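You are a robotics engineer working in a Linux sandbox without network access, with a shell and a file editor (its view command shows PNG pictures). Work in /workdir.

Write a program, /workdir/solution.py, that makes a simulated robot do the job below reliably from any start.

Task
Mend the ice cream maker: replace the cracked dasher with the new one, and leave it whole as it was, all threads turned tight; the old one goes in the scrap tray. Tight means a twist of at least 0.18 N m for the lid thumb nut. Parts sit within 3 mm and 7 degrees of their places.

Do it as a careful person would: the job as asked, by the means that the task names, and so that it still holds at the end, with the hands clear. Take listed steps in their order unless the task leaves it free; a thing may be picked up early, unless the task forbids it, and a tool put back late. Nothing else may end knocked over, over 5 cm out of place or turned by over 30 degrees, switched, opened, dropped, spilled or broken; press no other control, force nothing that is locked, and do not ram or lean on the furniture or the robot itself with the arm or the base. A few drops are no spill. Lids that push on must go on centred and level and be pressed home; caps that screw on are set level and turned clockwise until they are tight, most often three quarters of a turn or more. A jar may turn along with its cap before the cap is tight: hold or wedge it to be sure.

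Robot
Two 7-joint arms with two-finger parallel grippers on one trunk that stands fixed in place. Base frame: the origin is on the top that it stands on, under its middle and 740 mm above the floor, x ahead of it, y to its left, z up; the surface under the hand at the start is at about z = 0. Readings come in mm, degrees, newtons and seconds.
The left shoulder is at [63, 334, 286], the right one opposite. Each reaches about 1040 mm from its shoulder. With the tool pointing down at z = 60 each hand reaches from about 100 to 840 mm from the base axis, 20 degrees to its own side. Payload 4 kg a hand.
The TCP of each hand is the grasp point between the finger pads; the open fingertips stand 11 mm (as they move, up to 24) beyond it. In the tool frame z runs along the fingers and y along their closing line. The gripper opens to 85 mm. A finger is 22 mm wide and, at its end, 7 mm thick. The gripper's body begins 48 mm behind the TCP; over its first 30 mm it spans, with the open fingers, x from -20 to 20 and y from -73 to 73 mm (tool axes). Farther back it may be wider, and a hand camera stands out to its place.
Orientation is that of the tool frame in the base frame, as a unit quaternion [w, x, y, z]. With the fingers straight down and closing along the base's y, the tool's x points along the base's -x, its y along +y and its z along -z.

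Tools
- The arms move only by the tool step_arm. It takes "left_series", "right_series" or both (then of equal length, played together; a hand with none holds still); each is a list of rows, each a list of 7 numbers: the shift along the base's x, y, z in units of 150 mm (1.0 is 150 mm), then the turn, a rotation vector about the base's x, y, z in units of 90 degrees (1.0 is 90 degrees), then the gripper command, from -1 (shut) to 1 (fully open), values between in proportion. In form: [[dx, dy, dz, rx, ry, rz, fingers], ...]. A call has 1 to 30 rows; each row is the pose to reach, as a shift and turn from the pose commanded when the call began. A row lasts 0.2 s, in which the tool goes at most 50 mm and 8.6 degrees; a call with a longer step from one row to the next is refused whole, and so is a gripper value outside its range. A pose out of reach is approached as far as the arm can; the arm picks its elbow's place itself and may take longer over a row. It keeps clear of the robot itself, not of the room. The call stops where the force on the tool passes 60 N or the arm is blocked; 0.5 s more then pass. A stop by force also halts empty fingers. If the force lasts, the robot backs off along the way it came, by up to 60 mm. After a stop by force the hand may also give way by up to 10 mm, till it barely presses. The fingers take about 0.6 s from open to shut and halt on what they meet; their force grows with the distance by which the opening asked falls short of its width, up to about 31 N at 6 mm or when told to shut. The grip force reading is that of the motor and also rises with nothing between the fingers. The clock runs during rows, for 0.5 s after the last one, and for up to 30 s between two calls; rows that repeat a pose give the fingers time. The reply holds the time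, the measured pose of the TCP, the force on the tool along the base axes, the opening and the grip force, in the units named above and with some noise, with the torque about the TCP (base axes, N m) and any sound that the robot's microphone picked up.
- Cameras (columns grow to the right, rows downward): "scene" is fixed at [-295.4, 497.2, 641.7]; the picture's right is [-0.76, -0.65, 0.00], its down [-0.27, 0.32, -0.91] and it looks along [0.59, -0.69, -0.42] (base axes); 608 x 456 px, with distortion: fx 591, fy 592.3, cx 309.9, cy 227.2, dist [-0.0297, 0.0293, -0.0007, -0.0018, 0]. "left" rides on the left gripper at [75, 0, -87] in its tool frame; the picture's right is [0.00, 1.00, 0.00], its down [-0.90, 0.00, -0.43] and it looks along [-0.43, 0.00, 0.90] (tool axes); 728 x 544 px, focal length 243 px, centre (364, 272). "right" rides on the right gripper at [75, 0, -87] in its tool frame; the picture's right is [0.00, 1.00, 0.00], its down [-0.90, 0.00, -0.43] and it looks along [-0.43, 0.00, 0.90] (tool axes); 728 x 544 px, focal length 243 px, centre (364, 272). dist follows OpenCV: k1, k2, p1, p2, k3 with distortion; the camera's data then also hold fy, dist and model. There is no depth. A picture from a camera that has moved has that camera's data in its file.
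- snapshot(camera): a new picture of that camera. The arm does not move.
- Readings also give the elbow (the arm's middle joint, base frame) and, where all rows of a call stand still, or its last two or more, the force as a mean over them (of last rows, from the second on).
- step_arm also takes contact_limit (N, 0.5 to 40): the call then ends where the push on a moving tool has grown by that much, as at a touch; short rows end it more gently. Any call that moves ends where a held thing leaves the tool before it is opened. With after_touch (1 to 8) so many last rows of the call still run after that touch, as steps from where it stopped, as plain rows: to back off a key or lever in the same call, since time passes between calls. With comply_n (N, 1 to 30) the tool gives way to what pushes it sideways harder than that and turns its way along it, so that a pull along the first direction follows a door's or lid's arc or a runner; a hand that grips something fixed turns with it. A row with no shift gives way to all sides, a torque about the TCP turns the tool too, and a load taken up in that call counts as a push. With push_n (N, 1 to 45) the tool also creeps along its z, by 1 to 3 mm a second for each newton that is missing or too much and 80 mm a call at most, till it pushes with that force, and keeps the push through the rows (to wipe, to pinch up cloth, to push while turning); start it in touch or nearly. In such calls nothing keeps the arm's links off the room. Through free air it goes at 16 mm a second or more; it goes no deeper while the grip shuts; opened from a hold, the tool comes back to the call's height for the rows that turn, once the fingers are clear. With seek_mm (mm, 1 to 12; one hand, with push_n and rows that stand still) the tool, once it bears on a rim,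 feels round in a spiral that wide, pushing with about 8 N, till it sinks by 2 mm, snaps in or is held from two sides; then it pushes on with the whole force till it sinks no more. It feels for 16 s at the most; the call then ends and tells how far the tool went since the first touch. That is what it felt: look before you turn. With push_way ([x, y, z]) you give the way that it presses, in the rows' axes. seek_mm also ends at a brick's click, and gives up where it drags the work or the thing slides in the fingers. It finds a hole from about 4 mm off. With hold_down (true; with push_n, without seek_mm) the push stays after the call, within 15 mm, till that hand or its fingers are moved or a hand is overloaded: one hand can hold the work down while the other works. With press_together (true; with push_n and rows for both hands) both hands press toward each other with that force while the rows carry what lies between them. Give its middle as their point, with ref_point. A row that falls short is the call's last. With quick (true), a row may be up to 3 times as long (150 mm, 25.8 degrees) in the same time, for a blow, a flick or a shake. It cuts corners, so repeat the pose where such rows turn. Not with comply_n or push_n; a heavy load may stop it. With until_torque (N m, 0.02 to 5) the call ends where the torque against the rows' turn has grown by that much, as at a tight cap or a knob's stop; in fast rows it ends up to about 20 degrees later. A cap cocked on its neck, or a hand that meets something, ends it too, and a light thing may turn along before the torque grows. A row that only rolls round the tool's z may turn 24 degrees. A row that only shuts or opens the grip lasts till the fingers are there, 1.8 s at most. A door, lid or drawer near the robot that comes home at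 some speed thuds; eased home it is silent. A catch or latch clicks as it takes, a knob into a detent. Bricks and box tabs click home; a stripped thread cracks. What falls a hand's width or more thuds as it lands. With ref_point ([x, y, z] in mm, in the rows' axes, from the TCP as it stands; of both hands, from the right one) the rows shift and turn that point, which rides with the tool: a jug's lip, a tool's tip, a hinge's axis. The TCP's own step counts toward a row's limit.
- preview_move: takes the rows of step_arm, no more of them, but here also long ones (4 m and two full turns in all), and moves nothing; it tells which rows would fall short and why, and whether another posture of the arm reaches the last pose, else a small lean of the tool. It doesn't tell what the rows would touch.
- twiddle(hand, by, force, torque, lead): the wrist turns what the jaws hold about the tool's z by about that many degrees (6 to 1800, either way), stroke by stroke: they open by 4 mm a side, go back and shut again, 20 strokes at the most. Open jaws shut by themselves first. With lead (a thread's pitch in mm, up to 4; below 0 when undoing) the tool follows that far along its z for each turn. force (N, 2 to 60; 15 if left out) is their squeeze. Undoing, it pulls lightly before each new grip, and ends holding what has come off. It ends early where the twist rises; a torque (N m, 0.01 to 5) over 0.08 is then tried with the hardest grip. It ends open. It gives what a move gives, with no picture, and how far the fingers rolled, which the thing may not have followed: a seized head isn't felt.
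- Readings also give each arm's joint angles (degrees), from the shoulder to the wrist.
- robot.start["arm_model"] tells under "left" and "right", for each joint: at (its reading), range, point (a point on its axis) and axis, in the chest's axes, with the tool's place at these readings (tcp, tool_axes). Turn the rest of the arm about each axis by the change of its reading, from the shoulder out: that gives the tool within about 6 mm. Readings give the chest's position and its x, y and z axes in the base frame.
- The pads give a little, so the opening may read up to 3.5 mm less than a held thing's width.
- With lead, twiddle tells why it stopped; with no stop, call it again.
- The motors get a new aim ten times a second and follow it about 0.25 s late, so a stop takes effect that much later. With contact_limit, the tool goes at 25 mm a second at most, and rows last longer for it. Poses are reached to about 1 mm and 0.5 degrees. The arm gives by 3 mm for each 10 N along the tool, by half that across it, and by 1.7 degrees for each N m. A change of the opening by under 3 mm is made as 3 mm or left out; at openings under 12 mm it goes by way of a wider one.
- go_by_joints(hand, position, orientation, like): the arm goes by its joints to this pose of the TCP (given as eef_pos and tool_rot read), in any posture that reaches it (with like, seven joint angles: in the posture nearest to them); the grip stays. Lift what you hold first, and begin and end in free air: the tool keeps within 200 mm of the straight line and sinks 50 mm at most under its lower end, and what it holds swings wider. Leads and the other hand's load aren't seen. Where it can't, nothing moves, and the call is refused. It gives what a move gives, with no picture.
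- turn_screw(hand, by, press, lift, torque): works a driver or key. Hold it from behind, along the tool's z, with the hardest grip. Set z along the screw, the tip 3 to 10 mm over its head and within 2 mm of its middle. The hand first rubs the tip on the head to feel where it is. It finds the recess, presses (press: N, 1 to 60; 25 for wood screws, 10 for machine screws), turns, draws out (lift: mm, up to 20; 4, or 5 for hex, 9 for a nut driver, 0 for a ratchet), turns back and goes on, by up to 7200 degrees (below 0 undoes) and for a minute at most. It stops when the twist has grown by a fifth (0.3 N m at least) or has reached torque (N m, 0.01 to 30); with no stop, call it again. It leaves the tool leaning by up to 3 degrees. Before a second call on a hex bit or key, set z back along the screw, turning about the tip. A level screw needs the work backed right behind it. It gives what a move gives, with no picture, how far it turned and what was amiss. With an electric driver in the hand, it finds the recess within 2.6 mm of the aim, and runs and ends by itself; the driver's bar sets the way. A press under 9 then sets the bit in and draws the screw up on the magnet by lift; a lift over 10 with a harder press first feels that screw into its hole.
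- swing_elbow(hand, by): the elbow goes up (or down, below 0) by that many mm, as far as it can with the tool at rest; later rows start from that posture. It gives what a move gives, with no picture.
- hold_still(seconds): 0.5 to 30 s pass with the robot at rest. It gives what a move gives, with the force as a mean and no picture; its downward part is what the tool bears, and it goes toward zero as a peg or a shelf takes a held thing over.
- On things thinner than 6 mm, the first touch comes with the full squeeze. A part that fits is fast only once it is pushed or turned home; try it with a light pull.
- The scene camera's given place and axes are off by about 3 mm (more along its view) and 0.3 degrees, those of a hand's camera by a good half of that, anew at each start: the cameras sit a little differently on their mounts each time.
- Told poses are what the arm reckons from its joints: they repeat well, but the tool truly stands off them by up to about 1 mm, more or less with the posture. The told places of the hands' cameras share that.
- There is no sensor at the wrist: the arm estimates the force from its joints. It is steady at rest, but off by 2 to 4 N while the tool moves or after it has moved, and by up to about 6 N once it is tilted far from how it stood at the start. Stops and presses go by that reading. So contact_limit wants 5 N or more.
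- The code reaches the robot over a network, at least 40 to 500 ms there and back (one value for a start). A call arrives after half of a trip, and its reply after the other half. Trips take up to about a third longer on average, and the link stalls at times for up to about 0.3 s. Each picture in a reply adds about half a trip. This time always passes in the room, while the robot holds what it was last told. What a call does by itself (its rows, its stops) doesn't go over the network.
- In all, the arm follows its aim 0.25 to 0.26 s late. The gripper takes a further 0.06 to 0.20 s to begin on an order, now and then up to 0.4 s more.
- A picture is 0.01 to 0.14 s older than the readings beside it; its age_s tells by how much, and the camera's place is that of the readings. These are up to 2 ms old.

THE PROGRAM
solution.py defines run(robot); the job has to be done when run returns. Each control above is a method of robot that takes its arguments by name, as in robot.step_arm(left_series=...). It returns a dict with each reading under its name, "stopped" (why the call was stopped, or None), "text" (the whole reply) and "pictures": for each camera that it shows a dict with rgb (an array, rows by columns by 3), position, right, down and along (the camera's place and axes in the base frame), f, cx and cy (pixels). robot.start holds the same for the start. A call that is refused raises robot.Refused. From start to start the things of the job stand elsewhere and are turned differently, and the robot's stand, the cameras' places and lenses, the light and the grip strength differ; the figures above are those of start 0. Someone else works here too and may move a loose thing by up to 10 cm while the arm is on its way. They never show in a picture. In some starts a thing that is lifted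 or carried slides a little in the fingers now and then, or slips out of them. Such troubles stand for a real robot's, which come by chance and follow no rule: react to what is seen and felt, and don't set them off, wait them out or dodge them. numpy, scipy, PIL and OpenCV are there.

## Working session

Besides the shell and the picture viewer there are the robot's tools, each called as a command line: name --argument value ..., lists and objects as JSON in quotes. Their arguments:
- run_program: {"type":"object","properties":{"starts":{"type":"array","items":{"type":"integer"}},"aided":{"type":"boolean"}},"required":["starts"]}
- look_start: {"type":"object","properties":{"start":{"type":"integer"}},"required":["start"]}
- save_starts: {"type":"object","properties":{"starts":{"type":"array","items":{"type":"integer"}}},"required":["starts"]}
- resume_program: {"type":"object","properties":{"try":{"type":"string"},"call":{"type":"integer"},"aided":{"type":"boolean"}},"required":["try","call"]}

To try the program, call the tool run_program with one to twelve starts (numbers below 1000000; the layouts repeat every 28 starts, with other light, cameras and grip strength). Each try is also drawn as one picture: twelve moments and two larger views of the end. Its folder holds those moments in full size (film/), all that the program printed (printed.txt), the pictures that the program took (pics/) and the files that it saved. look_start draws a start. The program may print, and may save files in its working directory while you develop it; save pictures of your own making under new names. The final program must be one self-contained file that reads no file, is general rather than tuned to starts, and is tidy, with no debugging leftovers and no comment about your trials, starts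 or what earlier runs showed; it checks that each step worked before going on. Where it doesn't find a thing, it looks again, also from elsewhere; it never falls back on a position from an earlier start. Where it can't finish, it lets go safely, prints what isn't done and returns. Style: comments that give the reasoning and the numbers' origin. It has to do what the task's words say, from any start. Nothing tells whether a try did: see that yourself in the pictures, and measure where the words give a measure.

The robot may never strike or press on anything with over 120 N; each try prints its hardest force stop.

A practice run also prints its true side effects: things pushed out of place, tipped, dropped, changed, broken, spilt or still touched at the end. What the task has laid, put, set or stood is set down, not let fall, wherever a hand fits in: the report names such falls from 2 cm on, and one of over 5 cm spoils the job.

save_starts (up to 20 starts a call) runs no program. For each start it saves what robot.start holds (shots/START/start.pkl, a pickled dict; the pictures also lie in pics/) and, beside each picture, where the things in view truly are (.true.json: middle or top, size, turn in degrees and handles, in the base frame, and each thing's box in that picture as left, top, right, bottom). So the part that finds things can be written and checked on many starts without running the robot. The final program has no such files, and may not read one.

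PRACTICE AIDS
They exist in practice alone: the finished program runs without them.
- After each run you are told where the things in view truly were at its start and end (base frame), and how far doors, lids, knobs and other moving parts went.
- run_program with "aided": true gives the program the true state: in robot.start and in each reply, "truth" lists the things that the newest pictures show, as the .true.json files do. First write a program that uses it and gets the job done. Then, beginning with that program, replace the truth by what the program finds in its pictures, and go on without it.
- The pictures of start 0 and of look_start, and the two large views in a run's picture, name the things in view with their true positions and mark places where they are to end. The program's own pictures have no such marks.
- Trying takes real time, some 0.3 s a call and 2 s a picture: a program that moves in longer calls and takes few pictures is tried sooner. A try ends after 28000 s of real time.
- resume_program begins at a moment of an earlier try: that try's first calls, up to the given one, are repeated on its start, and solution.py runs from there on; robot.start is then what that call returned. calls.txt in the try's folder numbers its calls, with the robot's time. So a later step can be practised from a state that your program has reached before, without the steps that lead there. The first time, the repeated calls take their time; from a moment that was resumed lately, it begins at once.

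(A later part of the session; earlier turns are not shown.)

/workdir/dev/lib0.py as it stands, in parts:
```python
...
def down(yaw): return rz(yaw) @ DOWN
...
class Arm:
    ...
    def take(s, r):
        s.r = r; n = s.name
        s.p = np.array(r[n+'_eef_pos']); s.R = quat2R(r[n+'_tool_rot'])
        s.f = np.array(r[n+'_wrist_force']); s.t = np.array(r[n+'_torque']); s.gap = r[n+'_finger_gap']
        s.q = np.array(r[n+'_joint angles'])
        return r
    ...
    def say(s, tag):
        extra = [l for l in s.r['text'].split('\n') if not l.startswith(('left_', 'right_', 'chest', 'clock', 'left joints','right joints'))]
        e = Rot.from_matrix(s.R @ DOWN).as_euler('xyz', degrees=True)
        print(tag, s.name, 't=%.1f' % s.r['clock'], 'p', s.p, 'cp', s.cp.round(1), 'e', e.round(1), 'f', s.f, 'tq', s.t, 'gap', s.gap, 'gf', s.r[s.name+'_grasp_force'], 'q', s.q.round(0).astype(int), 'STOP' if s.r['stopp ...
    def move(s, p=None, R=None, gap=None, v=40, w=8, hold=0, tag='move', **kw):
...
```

View /workdir/dev/m1.png

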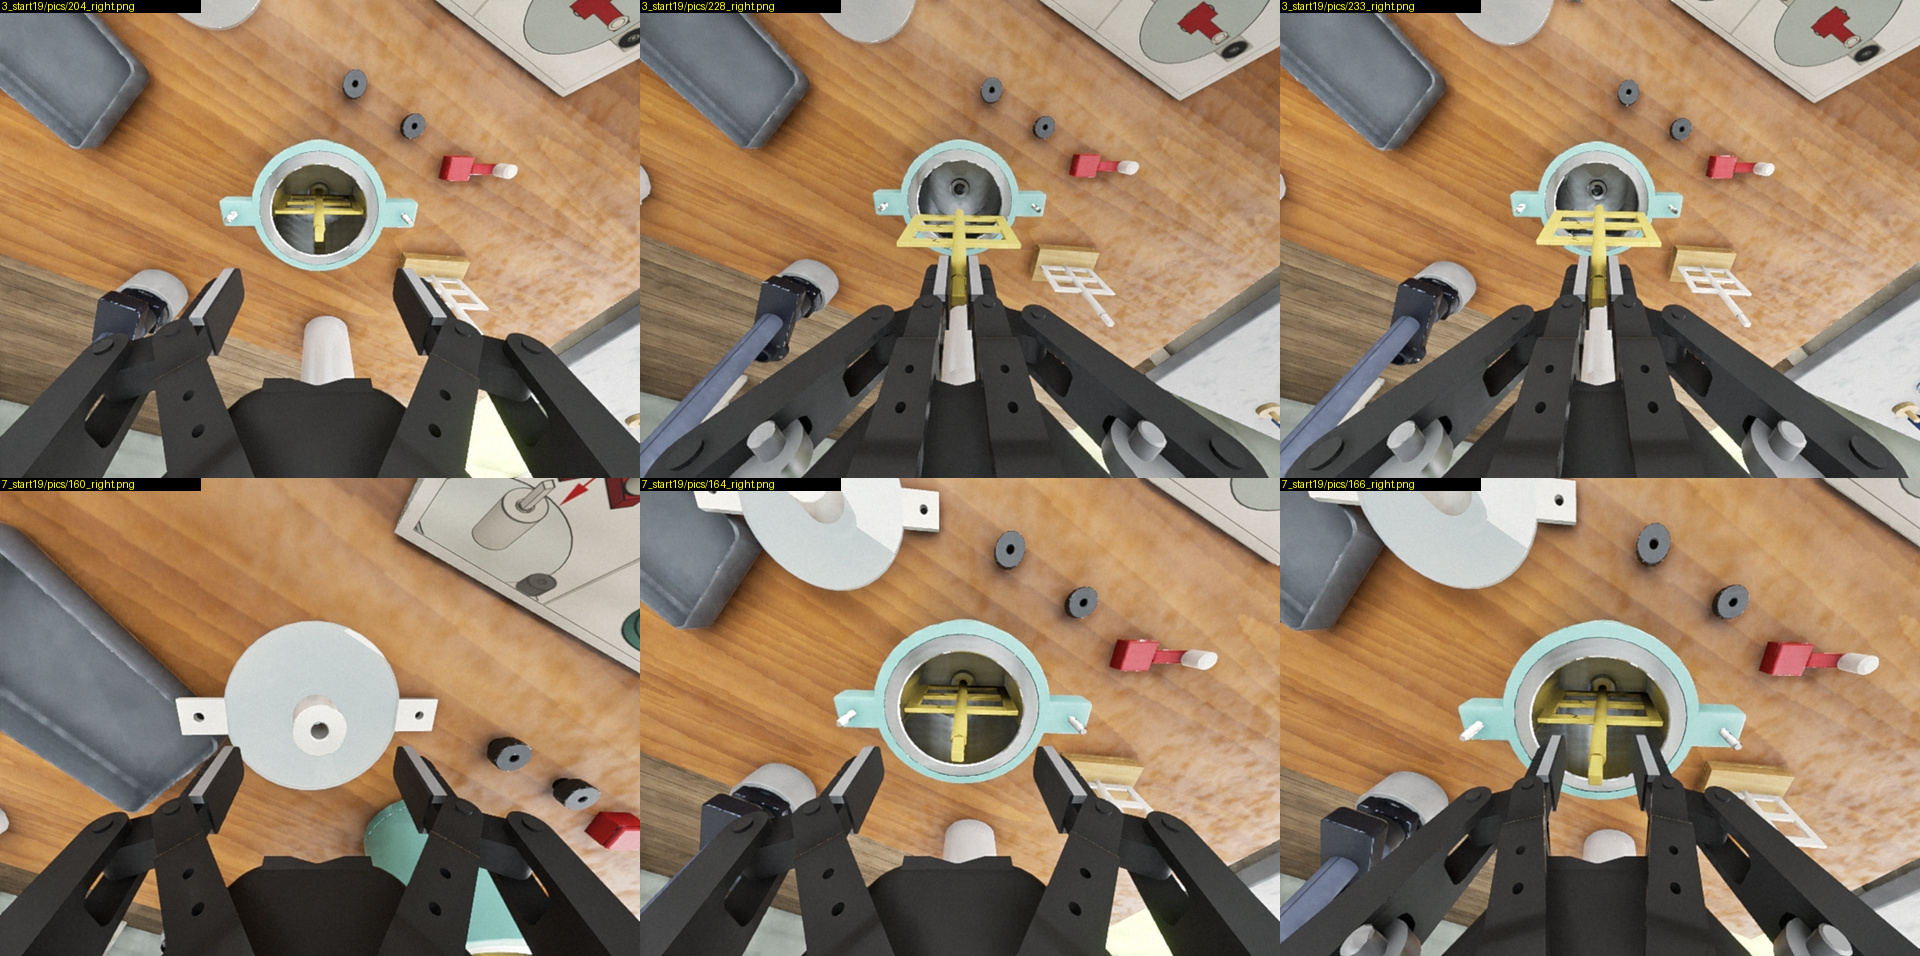

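```bash
cd /workdir; python3 - <<'E'
import pickle,numpy as np
np.set_printoptions(suppress=True,precision=2,linewidth=200)
N=[];D=[]
for s,pts in((0,[(395,420),(562,0)]),(7,[(390,160),(410,0)])):
    c=pickle.load(open(f'shots/{s}/start.pkl','rb'))['pictures']['scene']
    r=[np.array(c['right'])*(u-c['cx'])/c['f']+np.array(c['down'])*(v-c['cy'])/c['f']+c['along'] for u,v in pts]
    n=np.cross(*r); N.append(n); D.append(n@c['position'])
for z in(130,300,500): print(np.linalg.solve(np.array(N+[[0,0,1]]),D+[z]))
d=pickle.load(open(f'shots/0/start.pkl','rb'))
print({k:(v if k!='rgb' else 0) for k,v in d['pictures']['scene'].items()})
print(d['arm_model']['right']); print(d.keys())
P=np.array([[*pickle.load(open(f'shots/{s}/start.pkl','rb'))['left_eef_pos'],*pickle.load(open(f'shots/{s}/start.pkl','rb'))['right_eef_pos']] for s in range(28)])
print(P.min(0),P.max(0),np.linalg.norm(P[:,:3]-P[:,3:],axis=1).min())
E
cat > dev/t9.py <<'E'
def run(robot):
    L, R = Arm(robot,'left'), Arm(robot,'right')
    for a,sg in((L,1),(R,-1)):
        a.say('start'); d=sg*a.q[6]
        a.move(R=down(d/2),w=13); a.move(R=down(d),w=13)
        print(a.r[a.name+'_elbow'])
        a.take(robot.swing_elbow(hand=a.name,by=300)); a.say('swing'); print(a.r[a.name+'_elbow'])
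        a.move(hold=1)
    R.move([250,-330,200],down(180)); R.move([350,100,200],down(200));print(R.r['right_elbow'])
    R.take(robot.swing_elbow(hand='right',by=300)); R.say('swing'); print(R.r['right_elbow'])
E
cat dev/lib0.py dev/t9.py | sed 's/\[250,-330,200\]/[250,-330,300]/; s/\[350,100,200\]/[450,-500,350]/' > solution.py
```

```text
[-14.53   6.77 130.  ]
[-52.35  -2.91 300.  ]
[-96.86 -14.3  500.  ]
{'position': array([-295.4,  497.2,  641.7]), 'right': array([-0.76, -0.65,  0.  ]), 'down': array([-0.27,  0.32, -0.91]), 'along': array([ 0.59, -0.69, -0.42]), 'f': 591.0, 'cx': 309.9, 'cy': 227.2, 'fy': 592.3, 'dist': array([-0.03,  0.03, -0.  , -0.  ,  0.  ]), 'model': 'radial', 'age_s': 0.077, 'rgb': 0}
{'at': [24.46, 13.04, 59.26, 81.95, -11.21, 91.19, -146.17], 'range': [[-175.0, 175.0], [-126.0, 126.0], [-175.0, 175.0], [2.0, 145.0], [-175.0, 175.0], [-117.0, 117.0], [-175.0, 175.0]], 'point': [[60.0, -330.0, -128.3], [62.2, -334.9, 0.0], [108.1, -321.0, 205.0], [154.8, -296.2, 408.7], [331.3, -407.2, 412.1], [419.3, -466.1, 414.5], [419.6, -466.1, 247.0]], 'axis': [[0.0, 0.0, 1.0], [-0.414, 0.9103, 0.0], [-0.2054, -0.0934, -0.9742], [0.5506, 0.812, -0.1939], [-0.8299, 0.5574, -0.0223], [0.5576, 0.8301, 0.0004], [-0.0015, 0.0005, 1.0]], 'slides': [False, False, False, False, False, False, False], 'tcp': [419.8, -466.1, 105.0], 'tool_axes': [[-1.0, 0.001, -0.0015], [0.001, 1.0, -0.0005], [0.0015, -0.0005, -1.0]]}
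dict_keys(['stopped', 'text', 'clock', 'left_eef_pos', 'left_tool_rot', 'left_wrist_force', 'left_torque', 'left_finger_gap', 'left_grasp_force', 'left_joint angles', 'left_elbow', 'right_eef_pos', 'right_tool_rot', 'right_wrist_force', 'right_torque', 'right_finger_gap', 'right_grasp_force', 'right_joint angles', 'right_elbow', 'chest position', 'chest axes', 'pictures', 'arm_model'])
[ 352.9  -76.5  296.3  315.4 -598.4  295.1] [543.2 325.3 404.9 476.6 -48.2 404. ] 235.6201392071569
```

run_program --starts '[0,19]' --aided true

```text
start 0: the program ran to its end; ended at 18 s after 11 calls; force stops 0; side effects: none; picture: runs/014_start0/film.png
truly, at the start (base frame, mm): ice cream tub middle [248.0, -164.0, 68.0], turned -35.0 degrees; new dasher middle [214.0, -418.0, 82.0], turned -71.0 degrees; ice cream lid middle [248.0, -164.0, 134.0], turned -35.0 degrees; ice cream crank middle [267.0, -177.0, 176.0], turned -35.0 degrees; lid thumb nut middle [176.0, -114.0, 132.0], turned -35.0 degrees; lid thumb nut middle [321.0, -214.0, 132.0], turned -35.0 degrees; cracked dasher middle [248.0, -164.0, 94.0], turned -35.0 degrees; scrap top [379.0, 134.0, 4.0], turned -61.0 degrees; ice cream leaflet middle [588.0, -223.0, 133.0], turned -96.0 degrees; scrap tray middle [379.0, 134.0, 15.0], turned -61.0 degrees; dasher holder middle [214.0, -418.0, 11.0], turned -71.0 degrees
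truly, at the end (base frame, mm): ice cream tub middle [248.0, -164.0, 68.0], turned -35.0 degrees; new dasher middle [214.0, -418.0, 82.0], turned -71.0 degrees; ice cream lid middle [248.0, -164.0, 134.0], turned -35.0 degrees; ice cream crank middle [267.0, -177.0, 176.0], turned -35.0 degrees; lid thumb nut middle [176.0, -114.0, 132.0], turned -35.0 degrees; lid thumb nut middle [321.0, -214.0, 132.0], turned -35.0 degrees; cracked dasher middle [248.0, -164.0, 94.0], turned -35.0 degrees; scrap top [379.0, 134.0, 4.0], turned -61.0 degrees; ice cream leaflet middle [588.0, -223.0, 133.0], turned -96.0 degrees; scrap tray middle [379.0, 134.0, 15.0], turned -61.0 degrees; dasher holder middle [214.0, -418.0, 11.0], turned -71.0 degrees
[459.5 -19.7 387.9] cp [459.6 -19.6 387.8] e [ 0.3 -0.  67.8] f [-1.7 -0.4  1.3] tq [-0.12 -0.34  0.05] gap 85.1 gf 0.2 q [ 42  32   1  48  -1 100  72]  []
move left t=3.8 p [459.4 -19.5 388.3] cp [459.6 -19.6 387.8] e [ -0.    0.1 135.5] f [-2.9  1.4  1.9] tq [-0.34 -0.34 -0.1 ] gap 85.1 gf 0.0 q [ 48  32  16  49  -8 100   8]  []
[213.1, 168.0, 643.1]
swing left t=4.8 p [459.4 -19.6 388.2] cp [459.6 -19.6 387.8] e [ -0.    0.1 135.3] f [-2.8  1.3  2. ] tq [-0.33 -0.33 -0.09] gap 85.1 gf 0.1 q [ 48  32  16  49  -8 100   8]  ['left hand out of reach, approached as far as the arm can: row 1']
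[213.1, 168.0, 643.1]
move left t=6.0 p [459.4 -19.6 388.2] cp [459.6 -19.6 387.8] e [ -0.    0.1 135.3] f [-2.7  1.2  1.9] tq [-0.32 -0.33 -0.09] gap 85.1 gf 0.1 q [ 48  32  16  49  -8 100   8]  []
start right t=0.0 p [ 419.7 -465.8  390.8] cp [ 419.7 -465.8  390.8] e [ 0.  -0.1 -0.1] f [-0.1  0.2  0.1] tq [-0.02 -0.02 -0.01] gap 85.1 gf 0.0 q [  24   13   59   82  -11   91 -146]  []
move right t=8.0 p [ 419.7 -465.9  391. ] cp [ 419.7 -465.8  390.8] e [-0.1  0.1 73.3] f [-0.1  1.4  1. ] tq [-0.05 -0.05 -0.33] gap 85.1 gf 0.0 q [ -1  10  25  81  -4  90 -81]  []
move right t=10.0 p [ 419.7 -466.   390.9] cp [ 419.7 -465.8  390.8] e [  0.2   0.2 146.4] f [-0.3  1.5  1.3] tq [-0.29 -0.12 -0.02] gap 85.1 gf 0.0 q [-33  10 -16  80   3  90 -16]  []
[118.0, -374.9, 700.1]
swing right t=11.0 p [ 419.6 -465.9  391. ] cp [ 419.7 -465.8  390.8] e [  0.2   0.2 146.2] f [-0.4  1.6  1.2] tq [-0.31 -0.13 -0.01] gap 85.1 gf 0.0 q [-33  10 -16  80   3  90 -16]  ['right hand out of reach, approached as far as the arm can: row 1']
[118.0, -374.9, 700.1]
move right t=12.1 p [ 419.6 -465.9  391. ] cp [ 419.7 -465.8  390.8] e [  0.2   0.2 146.2] f [-0.3  1.6  1.4] tq [-0.3  -0.09 -0.01] gap 85.1 gf 0.1 q [-33  10 -16  80   3  90 -16]  []
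move right t=14.1 p [ 249.1 -329.8  299.5] cp [ 250. -330.  300.] e [   0.1    0.5 -179.9] f [0.6 0.6 0.3] tq [-0.09 -0.03  0.07] gap 85.1 gf 0.0 q [-28 -17 -19 121  -6  75  11]  []
move right t=16.9 p [ 449.8 -499.1  351.1] cp [ 450. -500.  350.] e [   0.     0.2 -160.2] f [-0.1  1.6 -1.7] tq [-0.23  0.08 -0.38] gap 85.1 gf 0.1 q [-33  16 -12  80   3  84  40]  []
[153.0, -395.9, 690.9]
swing right t=17.9 p [ 449.8 -499.1  350.8] cp [ 450. -500.  350.] e [  -0.1    0.2 -160.2] f [-0.3  1.6 -1.6] tq [-0.25  0.02 -0.39] gap 85.1 gf 0.1 q [-33  16 -12  80   3  84  40]  ['right hand out of reach, approached as far as the arm can: row 1']
[153.0, -395.9, 690.9]

start 19: the program ran to its end; ended at 17 s after 11 calls; force stops 0; side effects: none; picture: runs/014_start19/film.png
truly, at the start (base frame, mm): ice cream tub middle [317.0, -168.0, 68.0], turned -61.0 degrees; new dasher middle [285.0, -412.0, 82.0], turned -65.0 degrees; ice cream lid middle [317.0, -168.0, 134.0], turned -61.0 degrees; ice cream crank middle [328.0, -187.0, 176.0], turned -61.0 degrees; lid thumb nut middle [274.0, -91.0, 132.0], turned -61.0 degrees; lid thumb nut middle [360.0, -244.0, 132.0], turned -61.0 degrees; cracked dasher middle [317.0, -168.0, 94.0], turned -61.0 degrees; scrap top [313.0, 196.0, 4.0], turned -112.0 degrees; scrap tray middle [313.0, 196.0, 15.0], turned -112.0 degrees; dasher holder middle [285.0, -412.0, 11.0], turned -65.0 degrees; ice cream leaflet middle [646.0, -158.0, 133.0], turned -84.0 degrees
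truly, at the end (base frame, mm): ice cream tub middle [317.0, -168.0, 68.0], turned -61.0 degrees; new dasher middle [285.0, -412.0, 82.0], turned -65.0 degrees; ice cream lid middle [317.0, -168.0, 134.0], turned -61.0 degrees; ice cream crank middle [328.0, -187.0, 176.0], turned -61.0 degrees; lid thumb nut middle [274.0, -91.0, 132.0], turned -61.0 degrees; lid thumb nut middle [360.0, -244.0, 132.0], turned -61.0 degrees; cracked dasher middle [317.0, -168.0, 94.0], turned -61.0 degrees; scrap top [313.0, 196.0, 4.0], turned -112.0 degrees; dasher holder middle [285.0, -412.0, 11.0], turned -65.0 degrees; scrap tray middle [313.0, 196.0, 15.0], turned -112.0 degrees
ap 85.2 gf 0.2 q [ 26  12 -16  81   3  88 138]  []
move left t=1.8 p [367.3  82.3 377.3] cp [367.   82.1 376.8] e [ 0.  -0.2 69. ] f [-0.4  0.4  0.6] tq [-0.07 -0.15  0.13] gap 85.2 gf 0.0 q [32 11 -8 81  2 88 71]  []
move left t=3.6 p [367.1  81.9 376.3] cp [367.   82.1 376.8] e [  0.    0.  138.1] f [ 0.6 -0.9  0.8] tq [-0.05 -0.09  0.16] gap 85.2 gf 0.0 q [38 11 -1 81  0 88  3]  []
[127.1, 284.9, 698.8]
swing left t=4.4 p [367.   82.2 376.7] cp [367.   82.1 376.8] e [  0.    0.  137.8] f [ 0.6 -1.   0.9] tq [-0.03 -0.07  0.16] gap 85.2 gf 0.2 q [38 11 -1 81  0 88  3]  ['left hand out of reach, approached as far as the arm can: row 1']
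[127.1, 284.9, 698.8]
move left t=5.4 p [367.   82.2 376.6] cp [367.   82.1 376.8] e [  0.    0.  137.8] f [ 0.6 -0.9  0.9] tq [-0.03 -0.07  0.16] gap 85.2 gf 0.0 q [38 11 -1 81  0 88  3]  []
start right t=0.0 p [ 376.  -264.4  391.5] cp [ 376.  -264.4  391.5] e [0. 0. 0.] f [0. 0. 0.] tq [ 0.   -0.01  0.  ] gap 85.2 gf 0.2 q [120 -29  72  91  28  98 133]  []
move right t=7.2 p [ 376.1 -264.   391.4] cp [ 376.  -264.4  391.5] e [  0.1  -0.1 -66.5] f [-0.1  0.4  0.2] tq [ 0.08 -0.11  0.01] gap 85.2 gf 0.1 q [107 -11  83  92  11  90  90]  []
move right t=8.9 p [ 375.8 -264.   391.2] cp [ 376.  -264.4  391.5] e [  -0.1   -0.2 -133.2] f [ 0.7 -0.3 -0.2] tq [0.15 0.08 0.15] gap 85.2 gf 0.1 q [90 -1 78 91  1 89 35]  []
[70.3, -334.0, 706.9]
swing right t=9.8 p [ 375.8 -264.   391.2] cp [ 376.  -264.4  391.5] e [  -0.    -0.1 -132.9] f [ 0.7 -0.3 -0.4] tq [0.16 0.09 0.15] gap 85.2 gf 0.0 q [90 -2 78 91  2 89 35]  ['right hand out of reach, approached as far as the arm can: row 1']
[70.1, -335.0, 707.0]
move right t=10.8 p [ 375.8 -264.   391.1] cp [ 376.  -264.4  391.5] e [  -0.    -0.1 -132.9] f [ 0.6 -0.1 -0.3] tq [0.13 0.07 0.15] gap 85.2 gf 0.2 q [90 -2 78 91  2 89 35]  []
move right t=12.7 p [ 249.7 -330.5  299.3] cp [ 250. -330.  300.] e [   0.     0.  -179.9] f [ 0.2 -0.2 -0.5] tq [ 0.12 -0.02  0.14] gap 85.2 gf 0.1 q [ 59 -24  37 122  14  78 -27]  []
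move right t=14.8 p [ 450.5 -500.3  350. ] cp [ 450. -500.  350.] e [   0.1   -0.4 -159.8] f [ 0.2  0.5 -0.4] tq [-0.07 -0.05  0.02] gap 85.2 gf 0.1 q [108 -30 103  82  30  91  17]  []
[137.8, -522.0, 652.1]
swing right t=17.0 p [ 450.1 -500.1  350.2] cp [ 450. -500.  350.] e [   0.1   -0.2 -159.9] f [ 0.5 -0.3 -0.1] tq [0.15 0.11 0.02] gap 85.2 gf 0.0 q [128 -18 144  81  10  85  36]  ['right hand out of reach, approached as far as the arm can: row 1']
[148.9, -417.0, 687.9]
```

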